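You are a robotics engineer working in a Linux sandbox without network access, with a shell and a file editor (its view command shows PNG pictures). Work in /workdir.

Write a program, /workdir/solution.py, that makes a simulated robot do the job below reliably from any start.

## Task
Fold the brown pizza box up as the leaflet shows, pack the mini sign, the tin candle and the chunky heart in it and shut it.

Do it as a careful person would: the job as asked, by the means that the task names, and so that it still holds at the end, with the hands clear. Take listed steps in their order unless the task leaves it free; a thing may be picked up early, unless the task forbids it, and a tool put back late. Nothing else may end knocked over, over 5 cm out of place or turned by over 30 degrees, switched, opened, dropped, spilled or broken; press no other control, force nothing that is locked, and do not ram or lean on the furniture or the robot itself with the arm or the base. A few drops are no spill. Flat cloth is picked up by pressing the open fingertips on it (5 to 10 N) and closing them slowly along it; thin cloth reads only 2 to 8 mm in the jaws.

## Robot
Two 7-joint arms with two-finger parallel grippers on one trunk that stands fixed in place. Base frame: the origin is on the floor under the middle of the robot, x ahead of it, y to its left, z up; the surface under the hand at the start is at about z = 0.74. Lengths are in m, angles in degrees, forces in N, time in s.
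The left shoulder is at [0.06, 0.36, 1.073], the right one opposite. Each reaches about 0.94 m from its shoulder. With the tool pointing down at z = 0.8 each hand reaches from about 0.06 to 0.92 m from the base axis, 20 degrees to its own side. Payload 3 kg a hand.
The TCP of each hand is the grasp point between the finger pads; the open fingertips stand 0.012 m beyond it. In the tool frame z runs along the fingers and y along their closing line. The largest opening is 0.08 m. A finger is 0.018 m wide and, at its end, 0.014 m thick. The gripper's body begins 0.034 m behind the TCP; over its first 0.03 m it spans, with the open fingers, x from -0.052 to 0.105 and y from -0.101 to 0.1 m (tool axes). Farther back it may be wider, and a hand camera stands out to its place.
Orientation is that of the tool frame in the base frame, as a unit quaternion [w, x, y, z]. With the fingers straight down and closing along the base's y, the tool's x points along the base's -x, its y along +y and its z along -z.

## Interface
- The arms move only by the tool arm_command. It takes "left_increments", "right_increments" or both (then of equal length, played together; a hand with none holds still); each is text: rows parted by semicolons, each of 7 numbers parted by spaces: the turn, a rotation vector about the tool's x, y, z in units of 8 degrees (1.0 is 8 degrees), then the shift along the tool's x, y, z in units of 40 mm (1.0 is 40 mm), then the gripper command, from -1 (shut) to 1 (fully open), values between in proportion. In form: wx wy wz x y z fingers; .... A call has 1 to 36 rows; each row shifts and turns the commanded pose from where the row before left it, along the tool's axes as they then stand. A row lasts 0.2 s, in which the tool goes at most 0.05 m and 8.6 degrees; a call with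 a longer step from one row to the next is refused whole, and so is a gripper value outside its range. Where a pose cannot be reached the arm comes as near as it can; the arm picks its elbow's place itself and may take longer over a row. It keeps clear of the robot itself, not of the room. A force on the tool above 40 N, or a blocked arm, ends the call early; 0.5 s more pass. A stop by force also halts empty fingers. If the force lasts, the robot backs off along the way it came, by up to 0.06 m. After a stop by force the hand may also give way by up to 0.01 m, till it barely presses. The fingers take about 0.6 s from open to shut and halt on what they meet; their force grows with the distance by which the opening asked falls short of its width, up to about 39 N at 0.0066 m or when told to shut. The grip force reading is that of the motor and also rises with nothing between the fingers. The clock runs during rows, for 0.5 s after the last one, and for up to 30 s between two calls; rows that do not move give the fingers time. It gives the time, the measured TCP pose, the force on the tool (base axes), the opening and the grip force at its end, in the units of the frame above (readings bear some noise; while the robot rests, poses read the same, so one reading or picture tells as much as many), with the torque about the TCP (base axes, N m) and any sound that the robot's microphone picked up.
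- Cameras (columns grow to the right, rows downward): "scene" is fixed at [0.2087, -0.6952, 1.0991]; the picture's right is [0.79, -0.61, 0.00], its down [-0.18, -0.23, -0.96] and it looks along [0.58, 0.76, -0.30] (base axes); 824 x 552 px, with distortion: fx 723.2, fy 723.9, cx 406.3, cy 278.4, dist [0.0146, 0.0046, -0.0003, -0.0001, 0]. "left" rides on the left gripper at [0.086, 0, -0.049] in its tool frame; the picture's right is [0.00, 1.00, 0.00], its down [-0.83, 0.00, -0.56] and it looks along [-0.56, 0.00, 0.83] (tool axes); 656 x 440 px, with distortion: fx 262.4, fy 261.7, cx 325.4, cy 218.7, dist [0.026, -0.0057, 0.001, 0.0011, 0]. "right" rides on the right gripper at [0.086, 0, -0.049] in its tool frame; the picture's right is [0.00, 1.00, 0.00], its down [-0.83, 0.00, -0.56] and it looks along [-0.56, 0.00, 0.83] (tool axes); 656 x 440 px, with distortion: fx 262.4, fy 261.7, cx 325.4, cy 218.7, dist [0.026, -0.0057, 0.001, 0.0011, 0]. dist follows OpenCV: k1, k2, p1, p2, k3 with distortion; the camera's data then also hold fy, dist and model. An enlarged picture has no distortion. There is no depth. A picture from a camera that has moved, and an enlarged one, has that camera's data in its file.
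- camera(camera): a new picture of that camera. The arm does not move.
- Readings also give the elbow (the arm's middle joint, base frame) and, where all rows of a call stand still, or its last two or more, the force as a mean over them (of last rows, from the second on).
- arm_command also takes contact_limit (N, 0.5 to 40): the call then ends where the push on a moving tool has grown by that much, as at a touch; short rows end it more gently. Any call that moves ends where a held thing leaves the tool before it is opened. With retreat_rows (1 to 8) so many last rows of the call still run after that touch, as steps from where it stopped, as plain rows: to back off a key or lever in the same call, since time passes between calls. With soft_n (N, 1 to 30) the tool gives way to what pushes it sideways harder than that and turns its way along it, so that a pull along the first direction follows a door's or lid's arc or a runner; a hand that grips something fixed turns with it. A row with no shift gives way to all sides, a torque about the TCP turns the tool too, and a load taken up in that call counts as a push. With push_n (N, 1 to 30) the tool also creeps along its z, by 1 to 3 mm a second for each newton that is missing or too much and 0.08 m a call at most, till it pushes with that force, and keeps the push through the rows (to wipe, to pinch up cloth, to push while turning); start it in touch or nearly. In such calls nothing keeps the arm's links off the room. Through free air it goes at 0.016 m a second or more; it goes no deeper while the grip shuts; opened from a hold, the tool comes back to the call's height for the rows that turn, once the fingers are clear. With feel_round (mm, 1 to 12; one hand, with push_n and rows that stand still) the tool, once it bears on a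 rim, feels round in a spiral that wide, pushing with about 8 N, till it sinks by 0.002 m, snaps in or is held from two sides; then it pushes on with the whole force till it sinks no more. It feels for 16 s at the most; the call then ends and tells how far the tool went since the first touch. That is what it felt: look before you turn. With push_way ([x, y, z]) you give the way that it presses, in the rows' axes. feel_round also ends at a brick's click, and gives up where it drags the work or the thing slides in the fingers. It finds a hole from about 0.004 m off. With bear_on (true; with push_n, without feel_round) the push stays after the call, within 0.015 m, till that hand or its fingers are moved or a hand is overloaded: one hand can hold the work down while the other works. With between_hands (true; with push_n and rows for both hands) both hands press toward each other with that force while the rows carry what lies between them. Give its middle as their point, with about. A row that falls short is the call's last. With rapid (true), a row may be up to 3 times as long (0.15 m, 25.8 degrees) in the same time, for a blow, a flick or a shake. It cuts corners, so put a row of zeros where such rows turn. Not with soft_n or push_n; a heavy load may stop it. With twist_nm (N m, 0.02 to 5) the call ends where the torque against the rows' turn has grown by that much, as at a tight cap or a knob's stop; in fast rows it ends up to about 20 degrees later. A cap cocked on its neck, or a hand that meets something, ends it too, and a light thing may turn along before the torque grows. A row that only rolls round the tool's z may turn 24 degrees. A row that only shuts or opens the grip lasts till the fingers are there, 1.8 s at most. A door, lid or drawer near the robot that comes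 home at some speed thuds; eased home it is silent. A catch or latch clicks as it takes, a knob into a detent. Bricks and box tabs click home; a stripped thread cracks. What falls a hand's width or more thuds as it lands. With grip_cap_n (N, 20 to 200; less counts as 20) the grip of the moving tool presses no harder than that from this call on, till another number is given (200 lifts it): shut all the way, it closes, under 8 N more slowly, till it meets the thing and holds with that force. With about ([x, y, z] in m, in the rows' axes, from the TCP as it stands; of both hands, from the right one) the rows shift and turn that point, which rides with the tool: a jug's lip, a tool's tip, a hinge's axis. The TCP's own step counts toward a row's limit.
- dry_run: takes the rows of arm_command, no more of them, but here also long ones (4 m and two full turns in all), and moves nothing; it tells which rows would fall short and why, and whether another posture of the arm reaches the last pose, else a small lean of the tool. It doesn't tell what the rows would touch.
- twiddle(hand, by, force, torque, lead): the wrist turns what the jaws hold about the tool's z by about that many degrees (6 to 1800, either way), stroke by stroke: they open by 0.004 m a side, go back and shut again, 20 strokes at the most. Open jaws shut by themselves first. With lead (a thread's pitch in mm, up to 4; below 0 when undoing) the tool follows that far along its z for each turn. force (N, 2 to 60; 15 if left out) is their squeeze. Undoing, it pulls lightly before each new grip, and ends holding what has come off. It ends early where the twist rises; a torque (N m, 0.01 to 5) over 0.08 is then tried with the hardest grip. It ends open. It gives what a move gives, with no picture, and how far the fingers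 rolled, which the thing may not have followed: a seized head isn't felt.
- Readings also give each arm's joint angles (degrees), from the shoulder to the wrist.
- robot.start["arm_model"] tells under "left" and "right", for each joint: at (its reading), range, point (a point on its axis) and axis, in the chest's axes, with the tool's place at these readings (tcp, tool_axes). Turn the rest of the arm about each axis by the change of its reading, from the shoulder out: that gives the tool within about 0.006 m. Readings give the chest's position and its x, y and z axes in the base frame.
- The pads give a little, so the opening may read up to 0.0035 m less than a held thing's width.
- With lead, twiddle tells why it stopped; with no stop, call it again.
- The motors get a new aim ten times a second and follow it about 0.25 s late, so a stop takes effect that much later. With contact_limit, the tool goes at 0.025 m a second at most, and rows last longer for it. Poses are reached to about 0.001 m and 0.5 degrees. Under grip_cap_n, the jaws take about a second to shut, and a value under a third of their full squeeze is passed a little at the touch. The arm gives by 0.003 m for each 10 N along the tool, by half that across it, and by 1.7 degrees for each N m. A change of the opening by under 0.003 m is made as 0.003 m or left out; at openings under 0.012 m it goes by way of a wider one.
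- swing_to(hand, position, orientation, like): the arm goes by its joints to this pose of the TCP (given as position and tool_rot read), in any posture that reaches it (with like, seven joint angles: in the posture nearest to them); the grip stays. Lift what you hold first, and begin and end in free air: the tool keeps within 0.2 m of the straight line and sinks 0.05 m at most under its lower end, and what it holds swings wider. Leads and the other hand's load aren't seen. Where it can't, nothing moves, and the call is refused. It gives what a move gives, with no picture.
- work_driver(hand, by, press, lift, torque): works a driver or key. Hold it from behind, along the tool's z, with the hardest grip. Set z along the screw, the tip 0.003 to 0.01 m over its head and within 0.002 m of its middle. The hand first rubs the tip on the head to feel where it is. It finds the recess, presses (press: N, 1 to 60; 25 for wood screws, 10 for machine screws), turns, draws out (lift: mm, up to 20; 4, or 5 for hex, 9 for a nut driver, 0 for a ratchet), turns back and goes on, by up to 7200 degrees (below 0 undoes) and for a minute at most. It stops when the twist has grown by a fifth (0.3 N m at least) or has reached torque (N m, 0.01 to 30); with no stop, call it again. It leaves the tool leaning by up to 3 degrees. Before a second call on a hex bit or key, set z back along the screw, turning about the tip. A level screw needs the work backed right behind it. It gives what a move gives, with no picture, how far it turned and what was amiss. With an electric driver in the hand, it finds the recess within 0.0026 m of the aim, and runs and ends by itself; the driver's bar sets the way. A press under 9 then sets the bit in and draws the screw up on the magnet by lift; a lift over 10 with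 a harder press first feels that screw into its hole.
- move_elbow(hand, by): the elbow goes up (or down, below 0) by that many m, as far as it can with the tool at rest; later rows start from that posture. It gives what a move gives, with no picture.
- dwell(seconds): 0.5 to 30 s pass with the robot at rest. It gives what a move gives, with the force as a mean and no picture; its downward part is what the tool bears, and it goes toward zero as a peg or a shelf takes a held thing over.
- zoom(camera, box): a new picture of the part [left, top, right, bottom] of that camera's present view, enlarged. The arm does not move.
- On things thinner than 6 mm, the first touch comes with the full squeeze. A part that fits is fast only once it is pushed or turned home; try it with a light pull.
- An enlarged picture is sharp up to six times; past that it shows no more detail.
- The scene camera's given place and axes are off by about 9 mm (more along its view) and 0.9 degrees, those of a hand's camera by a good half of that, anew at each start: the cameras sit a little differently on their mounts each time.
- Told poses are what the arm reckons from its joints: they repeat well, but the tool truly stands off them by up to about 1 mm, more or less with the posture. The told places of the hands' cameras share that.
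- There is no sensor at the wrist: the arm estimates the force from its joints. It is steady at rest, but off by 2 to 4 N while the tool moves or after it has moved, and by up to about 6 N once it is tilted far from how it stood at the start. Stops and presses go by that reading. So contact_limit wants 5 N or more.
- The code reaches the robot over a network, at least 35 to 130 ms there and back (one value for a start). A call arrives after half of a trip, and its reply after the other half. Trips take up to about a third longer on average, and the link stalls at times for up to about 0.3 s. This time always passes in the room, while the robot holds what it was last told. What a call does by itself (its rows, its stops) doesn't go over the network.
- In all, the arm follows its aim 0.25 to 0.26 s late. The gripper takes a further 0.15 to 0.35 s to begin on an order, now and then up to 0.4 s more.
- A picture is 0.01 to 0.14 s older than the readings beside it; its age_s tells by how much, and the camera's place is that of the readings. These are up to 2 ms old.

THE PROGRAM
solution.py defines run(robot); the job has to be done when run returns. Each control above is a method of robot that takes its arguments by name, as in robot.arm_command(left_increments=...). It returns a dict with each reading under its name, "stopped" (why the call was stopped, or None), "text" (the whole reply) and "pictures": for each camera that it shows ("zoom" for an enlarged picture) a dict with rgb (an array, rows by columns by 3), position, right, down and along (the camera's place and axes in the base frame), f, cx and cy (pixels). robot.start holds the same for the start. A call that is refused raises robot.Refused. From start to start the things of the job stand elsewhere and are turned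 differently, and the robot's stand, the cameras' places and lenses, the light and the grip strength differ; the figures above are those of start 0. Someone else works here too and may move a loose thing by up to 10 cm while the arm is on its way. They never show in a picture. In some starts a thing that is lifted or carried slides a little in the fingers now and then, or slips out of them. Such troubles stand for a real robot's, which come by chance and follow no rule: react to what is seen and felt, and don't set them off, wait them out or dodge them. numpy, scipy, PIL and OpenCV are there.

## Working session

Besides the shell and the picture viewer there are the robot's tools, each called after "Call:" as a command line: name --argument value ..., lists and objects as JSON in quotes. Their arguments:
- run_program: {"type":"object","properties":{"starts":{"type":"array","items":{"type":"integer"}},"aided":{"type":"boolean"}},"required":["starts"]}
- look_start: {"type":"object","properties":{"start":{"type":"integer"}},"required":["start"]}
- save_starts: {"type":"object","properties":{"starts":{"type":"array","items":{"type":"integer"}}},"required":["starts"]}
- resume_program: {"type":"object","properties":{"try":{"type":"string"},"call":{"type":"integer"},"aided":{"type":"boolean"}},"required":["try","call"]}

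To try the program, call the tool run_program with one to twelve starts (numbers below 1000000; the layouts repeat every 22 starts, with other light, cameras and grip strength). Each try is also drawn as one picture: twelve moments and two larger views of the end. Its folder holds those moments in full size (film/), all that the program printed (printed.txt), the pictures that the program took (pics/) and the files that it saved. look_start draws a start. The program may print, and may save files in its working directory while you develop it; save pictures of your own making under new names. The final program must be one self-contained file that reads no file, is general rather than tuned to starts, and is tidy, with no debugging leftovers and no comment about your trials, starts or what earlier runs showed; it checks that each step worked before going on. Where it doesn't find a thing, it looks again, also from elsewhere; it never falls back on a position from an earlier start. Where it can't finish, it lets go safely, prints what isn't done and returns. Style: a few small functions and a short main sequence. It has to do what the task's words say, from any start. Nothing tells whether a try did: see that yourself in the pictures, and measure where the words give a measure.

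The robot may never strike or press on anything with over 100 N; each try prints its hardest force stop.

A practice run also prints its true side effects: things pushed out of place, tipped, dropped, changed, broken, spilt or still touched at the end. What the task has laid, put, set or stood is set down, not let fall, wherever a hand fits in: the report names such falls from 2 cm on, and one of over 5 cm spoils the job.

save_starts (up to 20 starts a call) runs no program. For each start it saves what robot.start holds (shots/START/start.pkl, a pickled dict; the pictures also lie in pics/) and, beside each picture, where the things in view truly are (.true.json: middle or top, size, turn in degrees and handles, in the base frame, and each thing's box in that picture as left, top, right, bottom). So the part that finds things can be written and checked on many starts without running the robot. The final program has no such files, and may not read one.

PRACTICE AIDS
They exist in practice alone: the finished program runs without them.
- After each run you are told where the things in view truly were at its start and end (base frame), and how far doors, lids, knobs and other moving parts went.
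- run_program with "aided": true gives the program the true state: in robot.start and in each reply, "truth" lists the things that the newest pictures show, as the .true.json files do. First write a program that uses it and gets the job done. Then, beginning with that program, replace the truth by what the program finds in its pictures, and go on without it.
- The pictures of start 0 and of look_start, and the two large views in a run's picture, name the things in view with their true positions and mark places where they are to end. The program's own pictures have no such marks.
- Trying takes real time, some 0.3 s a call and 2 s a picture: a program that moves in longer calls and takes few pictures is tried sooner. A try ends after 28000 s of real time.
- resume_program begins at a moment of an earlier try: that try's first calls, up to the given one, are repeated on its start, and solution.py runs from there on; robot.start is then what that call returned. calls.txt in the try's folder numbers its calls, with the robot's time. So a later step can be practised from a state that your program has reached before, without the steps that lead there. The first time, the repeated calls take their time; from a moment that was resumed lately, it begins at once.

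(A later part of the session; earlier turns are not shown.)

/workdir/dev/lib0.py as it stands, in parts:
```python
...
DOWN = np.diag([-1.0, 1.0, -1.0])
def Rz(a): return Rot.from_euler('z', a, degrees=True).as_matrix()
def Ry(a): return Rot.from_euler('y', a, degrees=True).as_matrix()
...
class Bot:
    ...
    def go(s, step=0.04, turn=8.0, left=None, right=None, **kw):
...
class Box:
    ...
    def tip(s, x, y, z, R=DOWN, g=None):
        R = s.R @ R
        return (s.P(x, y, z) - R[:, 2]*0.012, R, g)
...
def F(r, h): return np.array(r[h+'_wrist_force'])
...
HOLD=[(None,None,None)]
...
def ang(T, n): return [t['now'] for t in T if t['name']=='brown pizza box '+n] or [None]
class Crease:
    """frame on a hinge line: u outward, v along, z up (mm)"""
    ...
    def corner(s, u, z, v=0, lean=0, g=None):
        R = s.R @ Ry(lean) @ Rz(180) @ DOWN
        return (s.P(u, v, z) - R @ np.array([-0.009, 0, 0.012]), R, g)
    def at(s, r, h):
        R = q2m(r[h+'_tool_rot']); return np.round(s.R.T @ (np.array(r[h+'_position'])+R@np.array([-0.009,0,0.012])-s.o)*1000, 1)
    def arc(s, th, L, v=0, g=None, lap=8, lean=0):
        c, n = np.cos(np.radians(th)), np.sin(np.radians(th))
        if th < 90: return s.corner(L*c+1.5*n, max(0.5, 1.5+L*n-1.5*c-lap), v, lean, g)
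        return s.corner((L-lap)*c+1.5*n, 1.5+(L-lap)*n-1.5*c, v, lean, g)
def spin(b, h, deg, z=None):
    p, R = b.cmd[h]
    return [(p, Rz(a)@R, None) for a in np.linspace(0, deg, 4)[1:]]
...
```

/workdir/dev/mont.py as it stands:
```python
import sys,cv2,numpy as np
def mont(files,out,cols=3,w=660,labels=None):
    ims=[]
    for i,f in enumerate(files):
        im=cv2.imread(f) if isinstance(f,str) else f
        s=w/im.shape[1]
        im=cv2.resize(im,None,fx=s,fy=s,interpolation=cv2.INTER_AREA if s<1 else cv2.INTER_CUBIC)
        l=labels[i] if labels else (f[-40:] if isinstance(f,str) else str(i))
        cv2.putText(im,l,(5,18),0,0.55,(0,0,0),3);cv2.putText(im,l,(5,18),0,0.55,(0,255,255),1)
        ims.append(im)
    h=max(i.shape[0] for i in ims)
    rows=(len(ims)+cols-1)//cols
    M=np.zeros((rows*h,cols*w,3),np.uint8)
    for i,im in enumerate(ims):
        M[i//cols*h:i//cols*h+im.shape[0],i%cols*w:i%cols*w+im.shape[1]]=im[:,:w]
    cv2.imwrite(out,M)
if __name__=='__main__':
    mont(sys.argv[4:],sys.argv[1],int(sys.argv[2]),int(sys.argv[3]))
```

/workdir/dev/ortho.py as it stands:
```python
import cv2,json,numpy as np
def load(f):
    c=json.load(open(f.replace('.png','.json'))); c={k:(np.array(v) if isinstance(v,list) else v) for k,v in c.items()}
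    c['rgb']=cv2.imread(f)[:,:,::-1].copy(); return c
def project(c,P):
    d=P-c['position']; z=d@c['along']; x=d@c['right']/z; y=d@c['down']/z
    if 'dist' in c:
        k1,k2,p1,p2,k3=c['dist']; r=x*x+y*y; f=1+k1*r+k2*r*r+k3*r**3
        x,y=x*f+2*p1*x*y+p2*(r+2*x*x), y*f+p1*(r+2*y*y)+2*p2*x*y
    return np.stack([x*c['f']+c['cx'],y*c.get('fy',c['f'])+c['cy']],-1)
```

```bash
cd /workdir; cat > dev/top.py <<'EOF'
import sys; sys.path.insert(0,'dev')
from ortho import *
S=0.004
def top(files):
    xs=np.arange(1.2,0.3,-S); ys=np.arange(0.65,-0.65,-S)
    X,Y=np.meshgrid(xs,ys,indexing='ij'); P=np.stack([X,Y,0*X+0.74],-1)
    out=np.zeros(X.shape+(3,),np.uint8)
    for f in files:
        c=load(f); uv=project(c,P).astype(np.float32); h,w=c['rgb'].shape[:2]
        ok=((P-c['position'])@c['along']>0.05)&(uv[...,0]>0)&(uv[...,0]<w-1)&(uv[...,1]>0)&(uv[...,1]<(h-1 if 'scene' in f else h*0.7))
        im=cv2.remap(c['rgb'],uv[...,0],uv[...,1],cv2.INTER_LINEAR); out[ok]=im[ok]
    for x in np.arange(0.4,1.2,0.1): out[int((1.2-x)/S),::6]=(255,0,255)
    for y in np.arange(-0.6,0.61,0.2): out[::6,int((0.65-y)/S)]=(255,0,255)
    return out[:,:,::-1].copy()
ims=[]
for k in range(22):
    im=top([f'shots/{k}/pics/000_{c}.png' for c in ('left','right','scene')]); cv2.putText(im,str(k),(5,20),0,0.7,(0,255,255),2); ims.append(im)
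ims+=[0*ims[0]]*3
cv2.imwrite('dev/m1.jpg',np.vstack([np.hstack(ims[i:i+5]) for i in range(0,25,5)]))
EOF
python3 dev/top.py
```

```text
(no output)
```

View /workdir/dev/m1.jpg

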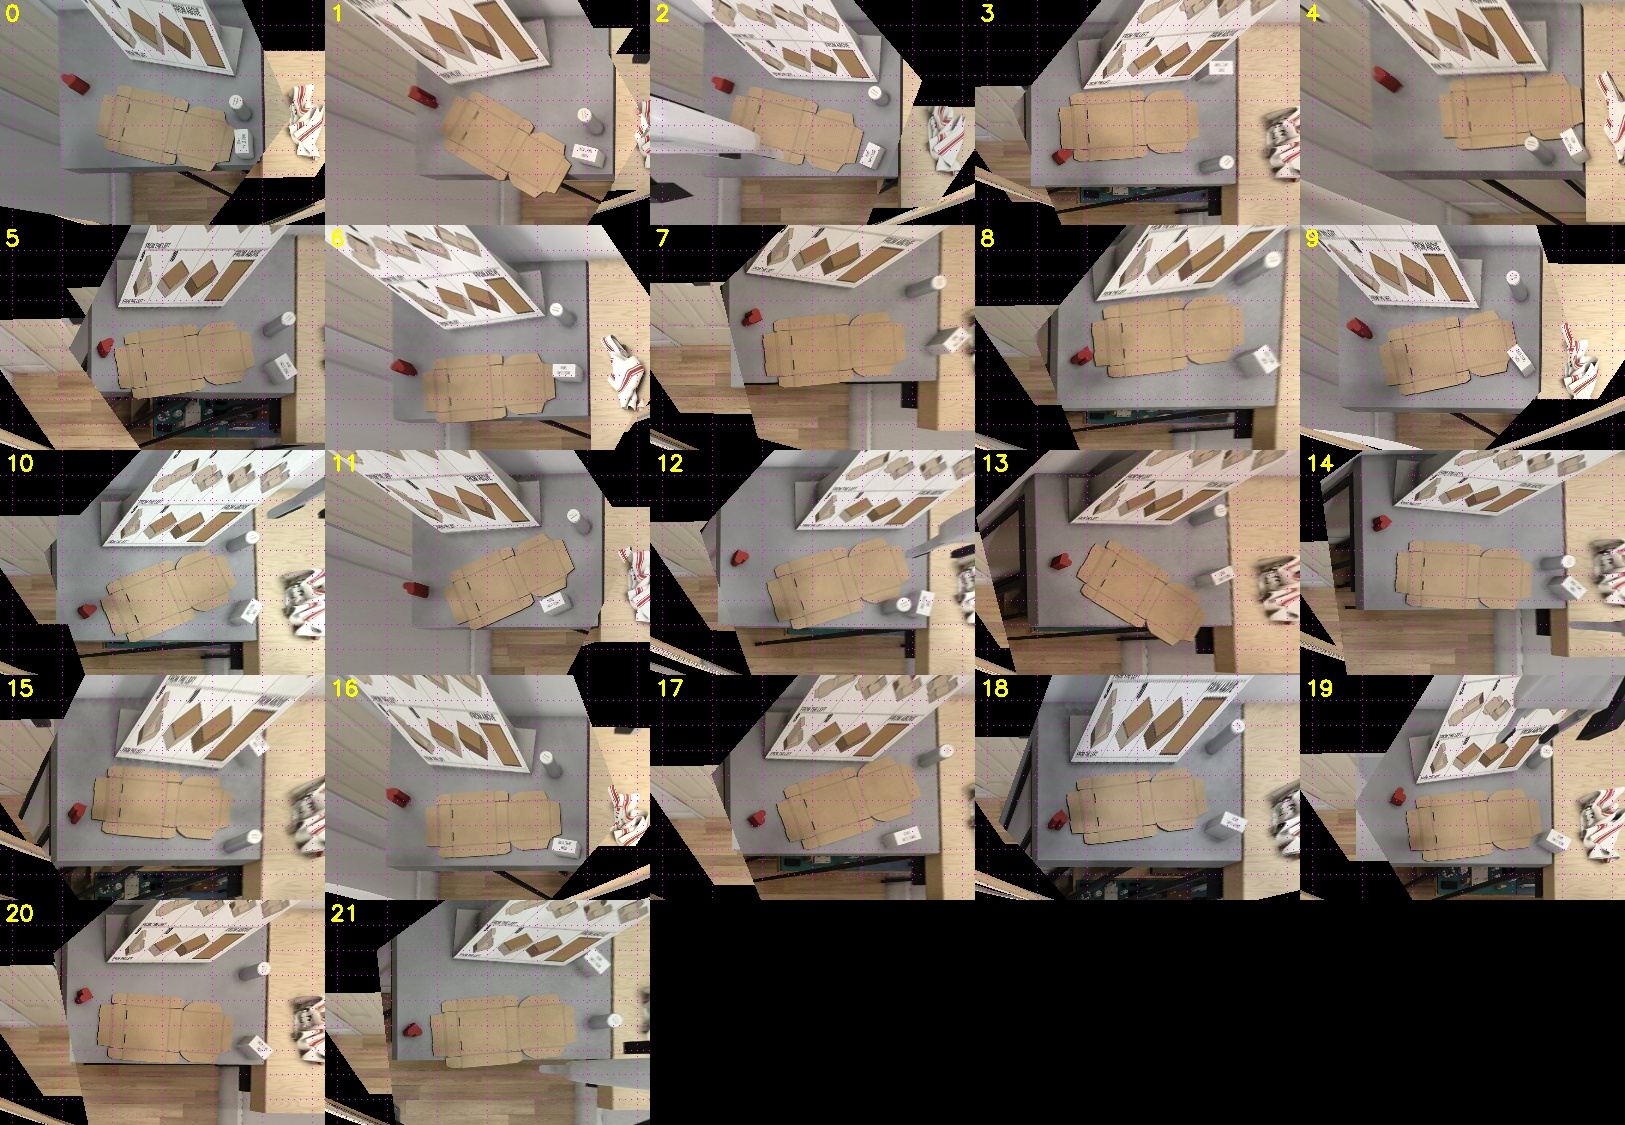

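```bash
cd /workdir
cat dev/lib0.py > solution.py; cat >> solution.py <<'EOF'
def run(robot):
    b = Bot(robot); B = Box(robot.start['truth'])
    C = Crease(B, -86.6, 0, 180)
    RH = Ry(18)@Rz(180)@DOWN
    b.go(left=spin(b,'left',-180))
    r = b.go(left=[B.tip(70,0,100,RH,1),B.tip(70,0,10,RH,1)], right=[C.corner(60,100,g=0),C.corner(60,-10)])
    r = b.go(left=HOLD*4, push_n=27, bear_on=True, push_way=list((B.R@RH).T@[0,0,-1]))
    def rep(tag):
        r=b.last; T = robot.camera(camera='right')['truth']
        print(tag, ang(T,'right side'), C.at(r,'right'), np.round(C.R.T@F(r,'right'),1), np.round(C.R.T@F(r,'left'),1), [(t['centre'], t['tilt']) for t in T if t['name']=='brown pizza box'], r['stopped'] or '')
    b.go(right=[C.corner(41,-10),C.corner(41,-3),C.corner(39,10),C.corner(34,20)],step=0.005); rep('up')
    th=45
    for top in (90,110,130,150,165,178):
        b.go(right=[C.arc(a,48) for a in np.linspace(th,top,int((top-th)/8)+2)]+HOLD*2, step=0.01); rep(top)
        th=max(0.6*(top-10)-20,15)
        b.go(right=[C.arc(a,48) for a in np.linspace(top,th,int((top-th)/8)+2)]+HOLD*2, step=0.01); rep('  rest')
EOF
```

```text
(no output)
```

Call:
run_program --starts '[21]' --aided true

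```text
start 21: the program ran to its end; ended at 49 s after 29 calls; force stops 0; side effects: shipper is still touched; picture: runs/024_start21/film.png
truly, at the start (base frame, m): brown pizza box middle [0.665, 0.054, 0.741], turned -176.0 degrees; mini sign middle [0.921, -0.336, 0.751], turned -136.0 degrees; brown pizza box inside top [0.666, 0.052, 0.743], turned -176.0 degrees; tin candle middle [0.696, -0.377, 0.756], turned -150.0 degrees; chunky heart middle [0.674, 0.33, 0.75], turned 87.0 degrees; brown pizza box right front ear middle [0.546, 0.162, 0.741], turned to -0.0 degrees (shut 90.0, open 0.0); brown pizza box inner wall middle [0.652, 0.223, 0.741], turned to 0.0 degrees (shut 90.0, open 0.0); brown pizza box wall top middle [0.654, 0.197, 0.741], turned to -0.0 degrees (shut 90.0, open 0.0); brown pizza box front wall middle [0.657, 0.169, 0.741], turned to -0.0 degrees (shut 90.0, open 0.0); brown pizza box right side middle [0.555, 0.045, 0.741], turned to -0.0 degrees (shut 90.0, open 0.0); brown pizza box right lid wing middle [0.583, -0.183, 0.741], turned to 0.0 degrees (shut 90.0, open 0.0); brown pizza box lid flap middle [0.691, -0.277, 0.741], turned to 0.0 degrees (shut 90.0, open 0.0); brown pizza box left front ear middle [0.767, 0.179, 0.741], turned to -0.0 degrees (shut 90.0, open 0.0); brown pizza box right back ear middle [0.564, -0.07, 0.741], turned to 0.0 degrees (shut 90.0, open 0.0); brown pizza box lid middle [0.683, -0.172, 0.741], turned to 0.0 degrees (shut 90.0, open 0.0); brown pizza box left side middle [0.776, 0.062, 0.741], turned to 0.0 degrees (shut 90.0, open 0.0)
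truly, at the end (base frame, m): brown pizza box middle [0.667, 0.053, 0.741], turned -176.0 degrees; mini sign middle [0.921, -0.336, 0.751], turned -136.0 degrees; brown pizza box inside top [0.667, 0.052, 0.743], turned -176.0 degrees; tin candle middle [0.696, -0.377, 0.756], turned -150.0 degrees; chunky heart middle [0.674, 0.33, 0.75], turned 87.0 degrees; brown pizza box left side middle [0.777, 0.062, 0.742], turned to 0.4 degrees (shut 90.0, open 0.0); brown pizza box right side middle [0.556, 0.045, 0.742], turned to 1.3 degrees (shut 90.0, open 0.0); brown pizza box left back ear middle [0.786, -0.053, 0.742], turned to 0.1 degrees (shut 90.0, open 0.0); brown pizza box left front ear middle [0.768, 0.179, 0.742], turned to 0.0 degrees (shut 90.0, open 0.0); brown pizza box front wall middle [0.658, 0.169, 0.742], turned to 0.0 degrees (shut 90.0, open 0.0); brown pizza box back wall middle [0.676, -0.062, 0.742], turned to 0.1 degrees (shut 90.0, open 0.0); brown pizza box right back ear middle [0.566, -0.07, 0.742], turned to 0.2 degrees (shut 90.0, open 0.0); brown pizza box right front ear middle [0.548, 0.162, 0.742], turned to -0.0 degrees (shut 90.0, open 0.0); brown pizza box wall top middle [0.656, 0.196, 0.742], turned to -0.0 degrees (shut 90.0, open 0.0); brown pizza box inner wall middle [0.654, 0.223, 0.742], turned to -0.0 degrees (shut 90.0, open 0.0); brown pizza box left lid wing middle [0.785, -0.168, 0.742], turned to 0.0 degrees (shut 90.0, open 0.0)
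truly, parts that move: brown pizza box right front ear turns from 90 (shut) to 0 (open) degrees: -0 at the start, -0 to -0 on the way, -0 at the end; brown pizza box inner wall turns from 90 (shut) to 0 (open) degrees: 0 at the start, 0 to 0 on the way, -0 at the end; brown pizza box wall top turns from 90 (shut) to 0 (open) degrees: -0 at the start, -0 to -0 on the way, -0 at the end; brown pizza box front wall turns from 90 (shut) to 0 (open) degrees: -0 at the start, -0 to -0 on the way, 0 at the end; brown pizza box right side turns from 90 (shut) to 0 (open) degrees: -0 at the start, -0.9 to 1.3 on the way, 1.3 at the end; brown pizza box right lid wing turns from 90 (shut) to 0 (open) degrees: 0 at the start, 0 to 0 on the way, 0 at the end; brown pizza box lid flap turns from 90 (shut) to 0 (open) degrees: 0 at the start, 0 to 0 on the way, 0 at the end; brown pizza box left front ear turns from 90 (shut) to 0 (open) degrees: -0 at the start, -0 to -0 on the way, 0 at the end
up [-0.0] [ 51.5   0.9 -10. ] [-0.5  0.4 -2.4] [ 2.5 -1.5 16.7] [([0.666, 0.054, 0.741], 0)] 
90 [-0.0] [51.5  0.9 -9.8] [-0.4  0.4 -2.4] [ 2.5 -1.6 16.8] [([0.666, 0.054, 0.741], 0)] 
  rest [-0.0] [ 92.9   0.4 -35.8] [-1.9 -1.2 -2. ] [ 2.1 -1.3 16.4] [([0.666, 0.054, 0.741], 0)] 
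110 [-0.0] [51.8  0.3 -9.3] [-1.8 -0.2 -1.7] [ 2.  -1.1 16.5] [([0.666, 0.054, 0.741], 0)] 
  rest [-0.0] [101.5   0.5 -25.7] [-3.7  0.4 -2.8] [ 1.8 -1.  16.2] [([0.666, 0.054, 0.741], 0)] 
130 [-0.0] [50.9  0.5 -9.1] [-0.6 -0.2 -2.4] [ 1.2 -0.7 16. ] [([0.666, 0.054, 0.741], 0)] 
  rest [-0.0] [106.9   0.4 -12.4] [-1.  -0.4 -2.1] [ 1.3 -0.8 16.1] [([0.666, 0.054, 0.741], 0)] 
150 [-0.0] [51.1  0.3 -9. ] [-1.7  0.3 -1. ] [ 1.5 -1.2 16.1] [([0.666, 0.054, 0.741], 0)] 
  rest [-0.0] [107.5  -0.1   4. ] [-0.2 -0.8 -0.5] [ 1.  -0.8 16.1] [([0.666, 0.054, 0.741], 0)] 
165 [-0.0] [ 47.4   0.7 -19.2] [-1.  -1.5 -1.7] [ 1.  -0.7 15.9] [([0.666, 0.054, 0.741], 0)] 
  rest [-0.0] [101.1   0.6   6.3] [ 0.4 -0.5 -0.9] [ 0.8 -0.6 16. ] [([0.666, 0.054, 0.741], 0)] 
178 [-0.9] [ 47.6  -0.2 -26.8] [5.7 0.5 3.1] [-0.6  0.1 15. ] [([0.667, 0.054, 0.742], 0)] 
  rest [1.3] [94.1  0.8  8.5] [-0.6  0.3 -2.4] [-0.3 -0.3 15.3] [([0.667, 0.053, 0.741], 0)]
```

```bash
cd /workdir; cat runs/024_start21/calls.txt | head -8; python3 dev/mont.py dev/m1.jpg 2 700 runs/024_start21/film/03*.png runs/024_start21/film/04*.png
```

```text
1 5.4 s arm_command
2 8.8 s arm_command
3 10.1 s arm_command
4 11.2 s arm_command
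5 11.3 s camera
6 12.1 s arm_command
7 12.2 s camera
8 15.0 s arm_command
```

View /workdir/dev/m1.jpg

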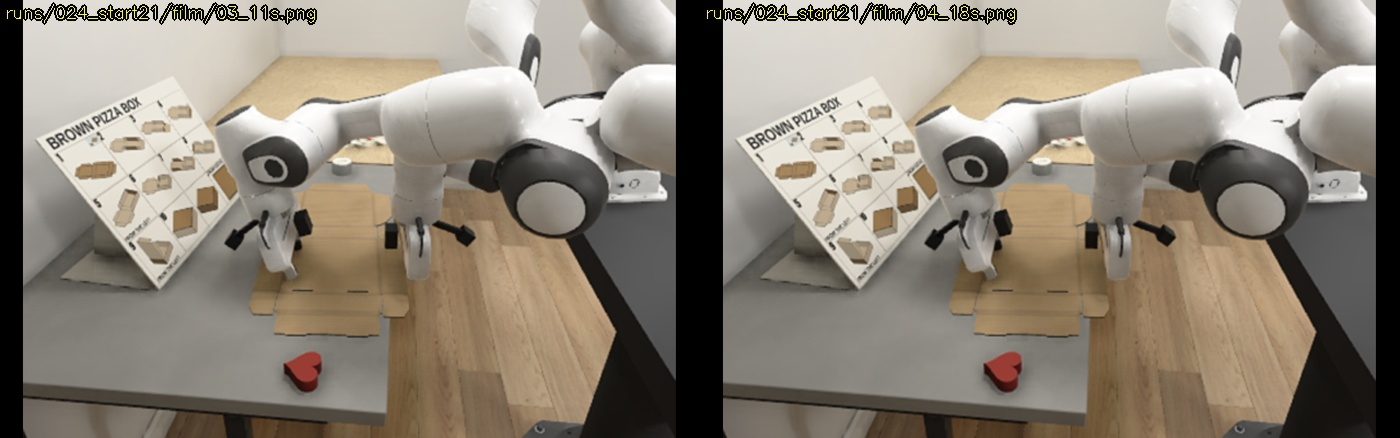

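```bash
cd /workdir
cat > dev/lib1.py <<'EOF'
import cv2, json, pickle, numpy as np
from scipy.spatial.transform import Rotation as Rot
np.set_printoptions(precision=3, suppress=True, linewidth=160)
DOWN = np.diag([-1.0, 1.0, -1.0])
TOP = 740.0
def Rz(a): return Rot.from_euler('z', a, degrees=True).as_matrix()
def Ry(a): return Rot.from_euler('y', a, degrees=True).as_matrix()
def Rx(a): return Rot.from_euler('x', a, degrees=True).as_matrix()
def sin(a): return np.sin(np.radians(a))
def cos(a): return np.cos(np.radians(a))
def vec(*a): return np.array(a, float)

class Frame:
    """A level frame on the table; millimetres."""
    def __init__(s, x, y, yaw):
        s.o, s.yaw, s.R = vec(x, y, TOP), yaw, Rz(yaw)
    def at(s, x, y, z=0): return s.o + s.R @ vec(x, y, z)
    def local(s, p): return s.R.T @ (p - s.o)
    def sub(s, x, y, yaw): return Frame(*s.at(x, y)[:2], s.yaw + yaw)

class Hand:
    def __init__(s, robot, name):
        s.robot, s.name, s.last = robot, name, robot.start
        s.w = s.width; s.sync()
    def read(s, key): return np.array(s.last[s.name + '_' + key])
    @property
    def width(s): return float(s.read('width')) * 1000
    @property
    def force(s): return s.read('wrist_force')
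    def pose(s):
        return s.read('position') * 1000, Rot.from_quat(s.read('tool_rot')[[1, 2, 3, 0]]).as_matrix()
    def sync(s): s.p, s.R = s.pose()
    def point(s, x, y, z=12):
        p, R = s.pose(); return p + R @ vec(x, y, z)
    def rows(s, way, step, turn):
        rows = []
        for p, R, w in way:
            p, R, w = (s.p if p is None else p), (s.R if R is None else R), (s.w if w is None else w)
            rv = Rot.from_matrix(s.R.T @ R).as_rotvec()
            n = max(1, int(np.ceil(max(np.linalg.norm(p - s.p) / step, np.degrees(np.linalg.norm(rv)) / turn) - 1e-6)))
            for i in range(n):
                shift = (s.R @ Rot.from_rotvec(rv * i / n).as_matrix()).T @ (p - s.p) / n
                rows.append([*np.degrees(rv / n) / 8, *shift / 40, np.clip(w / 40 - 1, -1, 1)])
            s.p, s.R, s.w = p, R, w
        return rows
    def go(s, *way, step=40, turn=8, press=None, **kw):
        for chunk in range(99):
            if chunk == 0:
                R0 = s.R; rows = s.rows(way, step, turn)
            part = rows[36 * chunk:36 * chunk + 36]
            if not part: break
            if press: kw.update(push_n=press, push_way=list(s.pose()[1].T @ vec(0, 0, -1)))
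            s.last = s.robot.arm_command(**{s.name + '_increments': ';'.join(' '.join('%.5f' % v for v in r) for r in part)}, **kw)
            if s.last['stopped']:
                print('   STOP', s.last['stopped'][:90]); s.sync(); return False
        if np.linalg.norm(s.pose()[0] - s.p) > 12 + np.linalg.norm(s.force) and not press:
            print('   SHORT', s.name, s.pose()[0] - s.p); s.sync(); return False
        return True
    def lift(s, dz, w=None):
        s.go((s.p + vec(0, 0, dz), None, w), step=20); s.sync()
    def spin(s, deg):
        s.go(*[(None, Rz(a) @ s.R, None) for a in np.linspace(0, deg, 4)[1:]])
STILL = (None, None, None)

def true_box(truth):
    T = {t['name'][16:]: t for t in truth if t['name'].startswith('brown')}
    A, B = [], []
    def add(a, b): A.append(a); B.append(vec(*b[:2]) * 1000)
    if '' in T: add((0, 0), T['']['centre'])
    for n, a in (('right side', (-86.6, 0)), ('left side', (86.6, 0)), ('front wall', (0, 91.5)), ('back wall', (0, -91.5))):
        if n in T: add(a, T[n]['pivot'])
    A, B = np.array(A), np.array(B); a, b = A - A.mean(0), B - B.mean(0)
    yaw = np.degrees(np.arctan2((a[:, 0] * b[:, 1] - a[:, 1] * b[:, 0]).sum(), (a * b).sum()))
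    return Frame(*(B.mean(0) - Rz(yaw)[:2, :2] @ A.mean(0)), yaw)
def angles(T): return {t['name'][16:]: t['now'] for t in T if 'now' in t}
def peek(robot, cam):
    T = robot.camera(camera=cam)['truth']
    return T, angles(T), [(t['centre'], t['yaw'], t['tilt']) for t in T if t['name'] == 'brown pizza box']

def straddle(C, s, ui, roll, w, v=0):
    """Inner finger on the card at ui, the hand rolled so that the outer finger rises."""
    R = C.R @ Ry(-roll) @ Rz(-90 * s) @ DOWN
    back = 14 * (roll > 0)
    return C.at(ui - back, v, 3) - R @ vec(0, -s * (w / 2 + back), 12), R, w
def carry(L, ui, th, a):
    """roll and opening at which the outer pad, a above its end, meets the panel's edge"""
    q = vec(L * cos(th) + 1.5 * sin(th) - ui + 14, L * sin(th) - 1.5 * cos(th) - 1.5)
    d = np.linalg.norm(q)
    return np.degrees(np.arctan2(q[1], q[0]) - np.arcsin(a / d)), np.sqrt(d * d - a * a) - 14
EOF
cat dev/lib1.py > solution.py; cat >> solution.py <<'EOF'
def run(robot):
    H = Hand(robot,'right'); B = true_box(robot.start['truth'])
    for name, C, L, s, sq in (('left side',B.sub(86.6,0,0),48,-1,4),('left lid wing',B.sub(82,-241,0),40.3,-1,2)):
        def rep(tag, pic=True):
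            T,A,bx = peek(robot,'right') if pic else (0,{},'')
            print(tag, A.get(name), 'out',C.local(H.point(0,s*H.width/2)).round(1),'in',C.local(H.point(0,-s*H.width/2)).round(1),'F',(C.R.T@H.force).round(1),'w %.1f/%.1f'%(H.width,H.w),H.read('finger_force'),bx)
            return A.get(name)
        rest=0
        for top in (35,72):
            ui=L+4-80
            p,R,w=straddle(C,s,ui,-2.2,80)
            H.go((p+vec(0,0,50),R,w),(p+vec(0,0,4),R,w)); H.p=p
            H.go(*[STILL]*5,press=10); H.go(*[STILL]*3,press=20); rep('press',0)
            a=L*sin(rest)
            w0=carry(L,ui,rest,a)[1]
            H.go(straddle(C,s,ui,-2.2,w0-sq),STILL,STILL); rep('closed')
            way=[]
            for th in np.arange(rest+5,top+1,5):
                r,w=carry(L,ui,th,a); way.append(straddle(C,s,ui,r,w-sq))
            H.go(*way,press=22,step=10); rep('rolled')
            H.go(straddle(C,s,ui,r,80),STILL,press=15); rest=rep('open')
            H.lift(40)
            print()
EOF
```

```text
(no output)
```

Call:
run_program --starts '[19]' --aided true

```text
start 19: the program ran to its end; ended at 46 s after 40 calls; force stops 1, the hardest at 40 N; side effects: none; picture: runs/025_start19/film.png
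truly, at the start (base frame, m): brown pizza box middle [0.608, 0.016, 0.741], turned -173.0 degrees; mini sign middle [0.538, -0.375, 0.751], turned -118.0 degrees; brown pizza box inside top [0.608, 0.014, 0.743], turned -173.0 degrees; tin candle middle [0.875, -0.31, 0.756], turned -101.0 degrees; chunky heart middle [0.712, 0.261, 0.75], turned -158.0 degrees; brown pizza box wall top middle [0.591, 0.158, 0.741], turned to -0.0 degrees (shut 90.0, open 0.0); brown pizza box inner wall middle [0.588, 0.185, 0.741], turned to 0.0 degrees (shut 90.0, open 0.0); brown pizza box front wall middle [0.594, 0.131, 0.741], turned to -0.0 degrees (shut 90.0, open 0.0); brown pizza box right front ear middle [0.484, 0.12, 0.741], turned to -0.0 degrees (shut 90.0, open 0.0); brown pizza box left front ear middle [0.704, 0.146, 0.741], turned to -0.0 degrees (shut 90.0, open 0.0); brown pizza box right lid wing middle [0.535, -0.224, 0.741], turned to 0.0 degrees (shut 90.0, open 0.0); brown pizza box right side middle [0.498, 0.003, 0.741], turned to 0.0 degrees (shut 90.0, open 0.0); brown pizza box right back ear middle [0.512, -0.111, 0.741], turned to 0.0 degrees (shut 90.0, open 0.0); brown pizza box left side middle [0.718, 0.029, 0.741], turned to 0.0 degrees (shut 90.0, open 0.0); brown pizza box lid middle [0.635, -0.209, 0.741], turned to 0.0 degrees (shut 90.0, open 0.0); brown pizza box back wall middle [0.622, -0.099, 0.741], turned to -0.0 degrees (shut 90.0, open 0.0)
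truly, at the end (base frame, m): brown pizza box middle [0.605, 0.017, 0.742], turned -174.0 degrees; mini sign middle [0.538, -0.375, 0.751], turned -118.0 degrees; brown pizza box inside top [0.605, 0.015, 0.743], turned -174.0 degrees; tin candle middle [0.875, -0.31, 0.756], turned -101.0 degrees; chunky heart middle [0.712, 0.261, 0.75], turned -158.0 degrees; brown pizza box left lid wing middle [0.731, -0.2, 0.742], turned to 0.2 degrees (shut 90.0, open 0.0); brown pizza box lid middle [0.631, -0.208, 0.741], turned to 0.0 degrees (shut 90.0, open 0.0); brown pizza box lid flap middle [0.643, -0.314, 0.742], turned to 0.2 degrees (shut 90.0, open 0.0); brown pizza box left back ear middle [0.728, -0.085, 0.742], turned to 0.3 degrees (shut 90.0, open 0.0); brown pizza box back wall middle [0.618, -0.098, 0.742], turned to -0.0 degrees (shut 90.0, open 0.0); brown pizza box right lid wing middle [0.531, -0.223, 0.742], turned to 0.1 degrees (shut 90.0, open 0.0); brown pizza box right back ear middle [0.509, -0.11, 0.742], turned to 0.0 degrees (shut 90.0, open 0.0); brown pizza box left side middle [0.715, 0.029, 0.742], turned to 1.2 degrees (shut 90.0, open 0.0); brown pizza box wall top middle [0.589, 0.159, 0.742], turned to -0.0 degrees (shut 90.0, open 0.0); brown pizza box inner wall middle [0.586, 0.186, 0.742], turned to -0.0 degrees (shut 90.0, open 0.0); brown pizza box front wall middle [0.592, 0.132, 0.742], turned to 0.0 degrees (shut 90.0, open 0.0)
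truly, parts that move: brown pizza box wall top turns from 90 (shut) to 0 (open) degrees: -0 at the start, -0 to -0 on the way, -0 at the end; brown pizza box inner wall turns from 90 (shut) to 0 (open) degrees: 0 at the start, 0 to 0 on the way, -0 at the end; brown pizza box front wall turns from 90 (shut) to 0 (open) degrees: -0 at the start, -0 to 0.1 on the way, 0 at the end; brown pizza box right front ear turns from 90 (shut) to 0 (open) degrees: -0 at the start, -0 to 0.1 on the way, 0.1 at the end; brown pizza box left front ear turns from 90 (shut) to 0 (open) degrees: -0 at the start, -0 to -0 on the way, 0 at the end; brown pizza box right lid wing turns from 90 (shut) to 0 (open) degrees: 0 at the start, 0 to 0.1 on the way, 0.1 at the end; brown pizza box right side turns from 90 (shut) to 0 (open) degrees: 0 at the start, 0 to 0.1 on the way, 0.1 at the end; brown pizza box right back ear turns from 90 (shut) to 0 (open) degrees: 0 at the start, 0 to 0.1 on the way, 0 at the end
press None out [52.5 -0.4  1.3] in [-26.7  -0.2   3.5] F [-7.7 -5.  19.8] w 79.2/80.0 0.0 
closed 0.1 out [48.9 -0.3  1.4] in [-24.8  -0.1   3.5] F [ 4.3 -1.3 15.6] w 73.7/72.0 4.0 [([0.609, 0.016, 0.741], -173.0, 0)]
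rolled 0.2 out [40.9 -0.4 23.5] in [-25.1  -0.1   4.8] F [ 2.3 -4.1 25.2] w 68.6/67.8 0.0 [([0.609, 0.016, 0.741], -173.0, 0)]
open 0.3 out [49.3  0.2 26.8] in [-26.9   0.2   5.3] F [-0.7 -3.1 18.6] w 79.2/80.0 0.1 [([0.607, 0.016, 0.741], -173.0, 0)]
   SHORT right [  0.618  -0.743 -14.491]

press None out [52.4  0.6  1.3] in [-26.3   1.    3.5] F [-8.7 -4.9 19.5] w 78.8/80.0 0.0 
closed 0.3 out [48.6  0.3  1.3] in [-24.6   0.8   3.3] F [ 2.1 -2.6 16.3] w 73.3/72.0 4.1 [([0.608, 0.017, 0.741], -173.0, 0)]
   STOP stopped in row 11 (right hand): the force on the tool passed its limit at 40 N (the readin
rolled 1.3 out [32.8  1.  31.2] in [-24.9   1.3   8.4] F [-2.6 -1.8  4.6] w 62.0/55.6 0.5 [([0.608, 0.017, 0.741], -173.0, 0)]
open 1.3 out [36.8  1.5 55. ] in [-25.8   1.8   9.9] F [ 0.4  0.7 21.1] w 77.2/80.0 0.1 [([0.609, 0.017, 0.741], -174.0, 0)]
   SHORT right [  1.942  -0.098 -14.678]

press None out [44.5 -0.1  1.2] in [-34.6   0.1   3.4] F [-6.  -4.  20.1] w 79.2/80.0 0.0 
closed 0.1 out [42.6 -0.   1.3] in [-32.7   0.1   3.3] F [ 0.8 -2.1 17.4] w 75.3/74.0 3.1 [([0.608, 0.017, 0.742], -173.0, 0)]
rolled 0.2 out [34.2 -0.1 19.3] in [-33.1   0.1   4.3] F [ 1.7 -2.4 26.2] w 69.0/70.0 0.0 [([0.608, 0.017, 0.742], -173.0, 0)]
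open 0.2 out [43.   1.  22.3] in [-34.7   0.9   5.1] F [-0.6 -1.5 17.3] w 79.6/80.0 0.0 [([0.607, 0.017, 0.742], -173.0, 0)]

press None out [44.3 -0.2  1. ] in [-34.8  -0.1   3.2] F [-11.9  -0.6  21.4] w 79.2/80.0 0.2 
closed 0.2 out [42.5 -0.3  1. ] in [-32.8  -0.1   3.2] F [ 0.4  0.1 17.4] w 75.3/74.1 3.1 [([0.607, 0.017, 0.742], -173.0, 0)]
rolled 0.2 out [13.   0.7 33.8] in [-34.5   0.7   7.7] F [ 7.2 -3.1 32.5] w 54.2/58.1 0.0 [([0.607, 0.017, 0.742], -173.0, 0)]
open 0.2 out [33.2  0.7 44.7] in [-35.3   0.5   8.1] F [ 2.4 -0.6 21.7] w 77.6/80.0 0.0 [([0.607, 0.017, 0.742], -173.0, 0)]
```

```bash
cd /workdir; cat dev/lib1.py > solution.py; cat >> solution.py <<'EOF'
def run(robot):
    H = Hand(robot,'right'); L = Hand(robot,'left'); B = true_box(robot.start['truth'])
    R = B.R@DOWN
    L.go((B.at(0,40,80),R,80),(B.at(0,40,18),R,80)); L.go(*[STILL]*5,press=30,bear_on=True)
    for name,(x,y,z),roll in (('flat',(0,-230,3),0),('back',(0,-230,3),15),('pad',(0,-230,3),-15),('table',(-30,-420+45,0),0)):
        if name=='table': x,y=60,-380
        C=B.sub(x,y,-90)
        R=C.R@Ry(-roll)@Rz(90)@DOWN; w=40 if roll else 0
        off = vec(0,w/2+14,12) if roll>0 else vec(0,w/2,12) if roll<0 else vec(0,0,12)
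        if roll<0:
            off = vec(0,-w/2-14,12)
            R=C.R@Rx(15)@Rz(90)@DOWN; off=vec(9*np.sign(-R[2,0]),0,12); name='xedge'
        p=C.at(0,0,z)-R@off
        H.go((p+vec(0,0,40),R,w),(p+vec(0,0,3),R,w)); H.p=p
        for P in (10,18):
            H.go(*[STILL]*5,press=P); out=[]
            for d in (14,-14,14):
                H.go((p+C.R@vec(d,0,0),None,None),press=P,step=3); f=C.R.T@H.force; out.append(f); 
            print(name,P,np.round(out,1).tolist(),'mu',round((abs(out[1][0]-out[2][0]))/(out[1][2]+out[2][2]),2), C.local(H.point(*off)).round(1))
        H.go((H.p+vec(0,0,40),None,None)); H.sync()
    print(peek(robot,'scene')[2])
EOF
```

```text
(no output)
```

Call:
run_program --starts '[19]' --aided true

```text
start 19: the program ran to its end; ended at 74 s after 43 calls; force stops 4, the hardest at 40 N; side effects: shipper is still touched; picture: runs/026_start19/film.png
truly, at the start (base frame, m): brown pizza box middle [0.608, 0.016, 0.741], turned -173.0 degrees; mini sign middle [0.538, -0.375, 0.751], turned -118.0 degrees; brown pizza box inside top [0.608, 0.014, 0.743], turned -173.0 degrees; tin candle middle [0.875, -0.31, 0.756], turned -101.0 degrees; chunky heart middle [0.712, 0.261, 0.75], turned -158.0 degrees; brown pizza box wall top middle [0.591, 0.158, 0.741], turned to -0.0 degrees (shut 90.0, open 0.0); brown pizza box inner wall middle [0.588, 0.185, 0.741], turned to 0.0 degrees (shut 90.0, open 0.0); brown pizza box front wall middle [0.594, 0.131, 0.741], turned to -0.0 degrees (shut 90.0, open 0.0); brown pizza box right front ear middle [0.484, 0.12, 0.741], turned to -0.0 degrees (shut 90.0, open 0.0); brown pizza box left front ear middle [0.704, 0.146, 0.741], turned to -0.0 degrees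 (shut 90.0, open 0.0); brown pizza box right lid wing middle [0.535, -0.224, 0.741], turned to 0.0 degrees (shut 90.0, open 0.0); brown pizza box right side middle [0.498, 0.003, 0.741], turned to 0.0 degrees (shut 90.0, open 0.0); brown pizza box right back ear middle [0.512, -0.111, 0.741], turned to 0.0 degrees (shut 90.0, open 0.0); brown pizza box left side middle [0.718, 0.029, 0.741], turned to 0.0 degrees (shut 90.0, open 0.0); brown pizza box lid middle [0.635, -0.209, 0.741], turned to 0.0 degrees (shut 90.0, open 0.0); brown pizza box back wall middle [0.622, -0.099, 0.741], turned to -0.0 degrees (shut 90.0, open 0.0)
truly, at the end (base frame, m): brown pizza box middle [0.611, 0.013, 0.741], turned -173.0 degrees; mini sign middle [0.538, -0.375, 0.751], turned -118.0 degrees; brown pizza box inside top [0.611, 0.012, 0.743], turned -173.0 degrees; tin candle middle [0.875, -0.31, 0.756], turned -101.0 degrees; chunky heart middle [0.712, 0.261, 0.75], turned -158.0 degrees; brown pizza box front wall middle [0.598, 0.128, 0.742], turned to 0.0 degrees (shut 90.0, open 0.0); brown pizza box lid flap middle [0.649, -0.317, 0.742], turned to 0.1 degrees (shut 90.0, open 0.0); brown pizza box wall top middle [0.594, 0.156, 0.742], turned to -0.0 degrees (shut 90.0, open 0.0); brown pizza box right side middle [0.501, 0.0, 0.742], turned to 0.0 degrees (shut 90.0, open 0.0); brown pizza box left side middle [0.721, 0.026, 0.742], turned to 0.0 degrees (shut 90.0, open 0.0); brown pizza box inner wall middle [0.591, 0.182, 0.742], turned to -0.0 degrees (shut 90.0, open 0.0); brown pizza box right front ear middle [0.488, 0.117, 0.742], turned to 0.0 degrees (shut 90.0, open 0.0); brown pizza box left front ear middle [0.707, 0.143, 0.742], turned to 0.0 degrees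 (shut 90.0, open 0.0); brown pizza box back wall middle [0.624, -0.102, 0.741], turned to 0.0 degrees (shut 90.0, open 0.0); brown pizza box left lid wing middle [0.738, -0.203, 0.742], turned to 0.1 degrees (shut 90.0, open 0.0); brown pizza box lid middle [0.637, -0.211, 0.741], turned to -0.0 degrees (shut 90.0, open 0.0)
truly, parts that move: brown pizza box wall top turns from 90 (shut) to 0 (open) degrees: -0 at the start, -0 to -0 on the way, -0 at the end; brown pizza box inner wall turns from 90 (shut) to 0 (open) degrees: 0 at the start, 0 to 0 on the way, -0 at the end; brown pizza box front wall turns from 90 (shut) to 0 (open) degrees: -0 at the start, -0 to -0 on the way, 0 at the end; brown pizza box right front ear turns from 90 (shut) to 0 (open) degrees: -0 at the start, -0 to -0 on the way, 0 at the end; brown pizza box left front ear turns from 90 (shut) to 0 (open) degrees: -0 at the start, -0 to -0 on the way, 0 at the end; brown pizza box right lid wing turns from 90 (shut) to 0 (open) degrees: 0 at the start, 0 to 0.1 on the way, 0.1 at the end; brown pizza box right side turns from 90 (shut) to 0 (open) degrees: 0 at the start, 0 to 0 on the way, 0 at the end; brown pizza box right back ear turns from 90 (shut) to 0 (open) degrees: 0 at the start, 0 to 0 on the way, 0 at the end
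flat 10 [[-8.9, -0.7, 10.9], [8.2, -1.2, 11.3], [-6.3, 0.2, 9.0]] mu 0.72 [9.1 1.  3.8]
flat 18 [[-6.7, -3.7, 18.1], [12.5, -0.5, 17.1], [-12.1, -1.7, 19.0]] mu 0.68 [5.9 2.3 3.8]
back 10 [[-7.1, 1.4, 6.8], [8.9, 1.3, 8.4], [-9.0, 0.1, 8.4]] mu 1.06 [7.4 2.5 3.4]
back 18 [[-7.6, -3.7, 17.9], [17.2, -0.6, 17.6], [-17.5, -0.8, 17.4]] mu 0.99 [1.5 3.7 2.4]
xedge 10 [[-6.9, 1.2, 9.5], [7.9, -0.7, 11.0], [-6.0, -0.7, 8.8]] mu 0.7 [9.8 1.8 3.9]
xedge 18 [[-5.8, -2.3, 17.2], [13.2, 0.4, 18.2], [-11.8, -0.7, 17.1]] mu 0.71 [5.8 3.2 3.4]
   STOP stopped in row 2 (right hand): the force on the tool passed its limit at 40 N (the reading
   STOP stopped in row 7 (right hand): the force on the tool passed its limit at 40 N (the reading
   STOP stopped in row 4 (right hand): the force on the tool passed its limit at 40 N (the reading
table 10 [[-9.2, -1.6, 12.5], [0.9, 0.4, 0.2], [1.5, -1.7, 3.2]] mu 0.19 [9.8 1.1 1. ]
   STOP stopped in row 8 (right hand): the force on the tool passed its limit at 40 N (the reading
table 18 [[-6.4, -7.2, 18.3], [-0.5, -0.3, 1.3], [-8.1, -1.7, 17.0]] mu 0.41 [11.1  2.4  1. ]
[([0.611, 0.013, 0.741], -173.0, 0)]
```

```bash
cd /workdir; for r in 013 014 015; do echo == $r; sed -n '/^def run/,$p' runs/${r}_start19/solution.py | cut -c1-230 | head -22; head -12 runs/${r}_start19/printed.txt | cut -c1-200; done
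```

```text
== 013
def run(robot):
    b = Bot(robot); B = Box(robot.start['truth'])
    R0=Rz(-90)@DOWN
    def L(x,z,lean=2,w=80,y=45): return pad(B,x,y,z,Ry(-lean)@R0,w,-1)
    RH = Rx(15)@Rz(90)@DOWN
    r = b.go(right=[B.tip(20,-55,100,RH,1),B.tip(20,-55,10,RH,1)], left=[L(-142,100),L(-142,8)])
    r = b.go(right=HOLD*4, push_n=20, bear_on=True, push_way=list((B.R@RH).T@[0,0,-1]))
    def X(x,z,lean=0,y=45): return B.tip(x-9,y,z,Ry(-lean)@DOWN,-1)
    for name,f,lean,over in (('pad',L,2.5,1.5),('pad',L,2.5,3.5),('pad',lambda x,z,l:pad(B,x,45,z,Ry(-l)@R0,80,-1),6,2.5)):
        r = b.go(left=[f(-141,30,lean),f(-141,5,lean)]+HOLD*2); 
        r = b.go(left=[f(-141,0.2,lean),f(-134.6+over,0.2,lean)]+HOLD*2,step=0.003)
        print(name,lean,over,padloc(B,r,'left',-1), F(r,'left'), F(r,'right'))
        for z in (2,4,7,11,16,22):
            x=-86.6-np.sqrt(48**2-z*z)+over
            r = b.go(left=[f(x,z,lean)]+HOLD*1,step=0.003)
            T=robot.camera(camera='right')['truth']; a=ang(T,'right side')[0]
            print('   ',z,padloc(B,r,'left',-1), F(r,'left'), a, 48*np.sin(np.radians(a or 0)))
            if z>3 and a is not None and a<0.6: break
        r = b.go(left=[f(-141,30,lean)])
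        T=state(robot,'right'); rebox(B,T); print(B.o,B.yaw)
pad 2.5 1.5 [-134.4   45.1    0.9] [-0.2 -0.3  2.8] [-6.5 -3.5 20. ]
    2 [-133.4   44.5    2.1] [ 2.1 -0.9  0.2] 0.1 0.08377576156311882
    4 [-133.2   45.1    4.5] [ 2.3 -0.5 -0.4] 0.2 0.16755126793073916
 {} [([0.609, 0.016, 0.741], -173.0, 0)]
[0.6091 0.0161 0.74  ] 6.764131188694413
pad 2.5 3.5 [-133.7   45.     1. ] [-4.4 -0.1  5.2] [-5.4 -2.6 19.3]
    2 [-132.4   45.6    1. ] [-1.8 -0.2  1.3] 0.5 0.4188737039219489
    4 [-132.2   45.4    3.2] [-1.3 -0.4  0.1] 3.1 2.595783023269214
    7 [-130.8   45.2    7.3] [ 1.3 -1.4  1.2] 1.1 0.9214772351851042
    11 [-130.5   44.9   11.2] [ 1.7 -1.8  0.7] 1.1 0.9214772351851042
    16 [-129.    44.9   16.4] [ 1.  -1.8  0.7] 1.1 0.9214772351851042
    22 [-126.1   45.1   22.5] [ 1.  -1.1  0.5] 1.1 0.9214772351851042
== 014
def run(robot):
    b = Bot(robot); B = Box(robot.start['truth'])
    R0=Rz(-90)@DOWN
    def L(x,z,lean=2,w=80,y=20): return pad(B,x,y,z+2.5,Ry(-lean)@Rx(-15)@R0,w,-1)
    RH = Rx(15)@Rz(90)@DOWN
    r = b.go(right=[B.tip(35,-25,100,RH,1),B.tip(35,-25,10,RH,1)], left=[L(-142,100),L(-142,8)])
    r = b.go(right=HOLD*4, push_n=28, bear_on=True, push_way=list((B.R@RH).T@[0,0,-1]))
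    for name,f,lean,over in (('pad',L,2.5,5),('pad',L,2.5,8)):
        r = b.go(left=[f(-141,30,lean),f(-141,5,lean)]+HOLD*2); 
        r = b.go(left=[f(-141,0.2,lean),f(-134.6+over,0.2,lean)]+HOLD*2,step=0.003)
        print(name,lean,over,padloc(B,r,'left',-1), F(r,'left'), F(r,'right'))
        ok=True
        for z in (3,6,10,15,22,28):
            x=-86.6-np.sqrt(48**2-z*z)+over
            r = b.go(left=[f(x,z,lean)]+HOLD*1,step=0.003)
            T=robot.camera(camera='right')['truth']; a=ang(T,'right side')[0]
            print('   ',z,padloc(B,r,'left',-1), F(r,'left'), a, round(48*np.sin(np.radians(a or 0)),1), T[0]['centre'])
            if z>6 and a is not None and a<4: ok=False; break
        if ok: return
        r = b.go(left=[f(-141,30,lean)])
        T=state(robot,'right'); rebox(B,T); print(B.o,B.yaw)
pad 2.5 5 [-132.7   19.9    3.5] [-4.2 -0.6  4.3] [-6.2 -2.8 27.3]
    3 [-132.    20.1    4.9] [-2.1 -0.7  1. ] 1.6 1.3 [0.61, 0.017, 0.741]
    6 [-131.5   20.1    8.2] [-2.1 -1.1  0.8] 4.9 4.1 [0.61, 0.017, 0.741]
    10 [-129.2   19.6   12.8] [ 1.4 -0.5  1.9] 0.9 0.8 [0.61, 0.017, 0.741]
 {'right side': 0.9} [([0.61, 0.017, 0.741], -173.0, 0)]
[0.6102 0.017  0.74  ] 6.591693009298654
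pad 2.5 8 [-132.6   20.     2.9] [-11.3   0.    4.3] [-3.5 -3.2 29.1]
    3 [-131.6   20.2    4.2] [-10.6  -0.5   1.3] 1.7 1.4 [0.612, 0.017, 0.741]
    6 [-131.    20.3    6.6] [-10.4  -0.6  -0.3] 4.6 3.8 [0.613, 0.017, 0.741]
    10 [-130.7   20.2   10.1] [-8.6  0.4 -1.4] 8.7 7.3 [0.613, 0.017, 0.741]
    15 [-129.5   19.9   14.9] [-8.7 -0.3 -1.7] 14.1 11.7 [0.613, 0.017, 0.741]
    22 [-129.    19.9   15.3] [-9.5 -0.2 -1.9] 14.4 11.9 [0.613, 0.017, 0.741]
== 015
def run(robot):
    b = Bot(robot); B = box_at(0.613,0.017,6.3); b.g={'left':1,'right':1}
    R0=Rz(-90)@DOWN
    def L(x,z,lean=2,w=80,y=20,t=15): return pad(B,x,y,z+2.5,Ry(-lean)@Rx(-t)@R0,w,-1)
    print(robot.start['text'][-330:])
    r = b.go(left=[L(-127,20,2.5)]); print(r['text'][-330:])
    robot.camera(camera='scene')
    r = b.go(left=[L(-128,15,8,y=24,t=22),L(-124,20,12,y=28,t=22),L(-116,26,15,y=32,t=22)]+HOLD*2,step=0.004)
    print(r['text'][-330:],padloc(B,r,'left',-1), F(r,'left')); state(robot,'right')
    for x,z,lean in ((-108,27,10),(-89,33,3),(-72,35,0),(-58,28,0)):
        r = b.go(left=[L(x,z,lean,y=45,t=22)]+HOLD*2,step=0.01); print(padloc(B,r,'left',-1), F(r,'left')); state(robot,'right')
        r = b.go(left=[L(-128,12,lean,y=45,t=22)]+HOLD*2,step=0.01); print('   ',F(r,'left'),end=''); state(robot,'right',tag='released')
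    robot.dwell(seconds=20);state(robot,'right',tag='20 s')
, 0.42, -0.1]
right_width: 0.0796
right_finger_force: 0.1
right_joint angles: [12.9, 50.8, 17.8, 96.0, 0.9, 29.9, -73.6]
right_elbow: [0.342, -0.2698, 1.2121]
left joints allow a turn about the tool's z of: [20.0, -70.0]
chest position: [-0.0007, 0.0, 1.0729]
chest axes: [[1.0, 0.0, 0.0007], [0.0, 1.0, 0.0], [-0.0007, 0.0, 1.0]]
4, 0.44, -0.09]
right_width: 0.0796
right_finger_force: 0.1
right_joint angles: [12.9, 50.8, 17.8, 96.0, 0.9, 29.9, -73.6]
```

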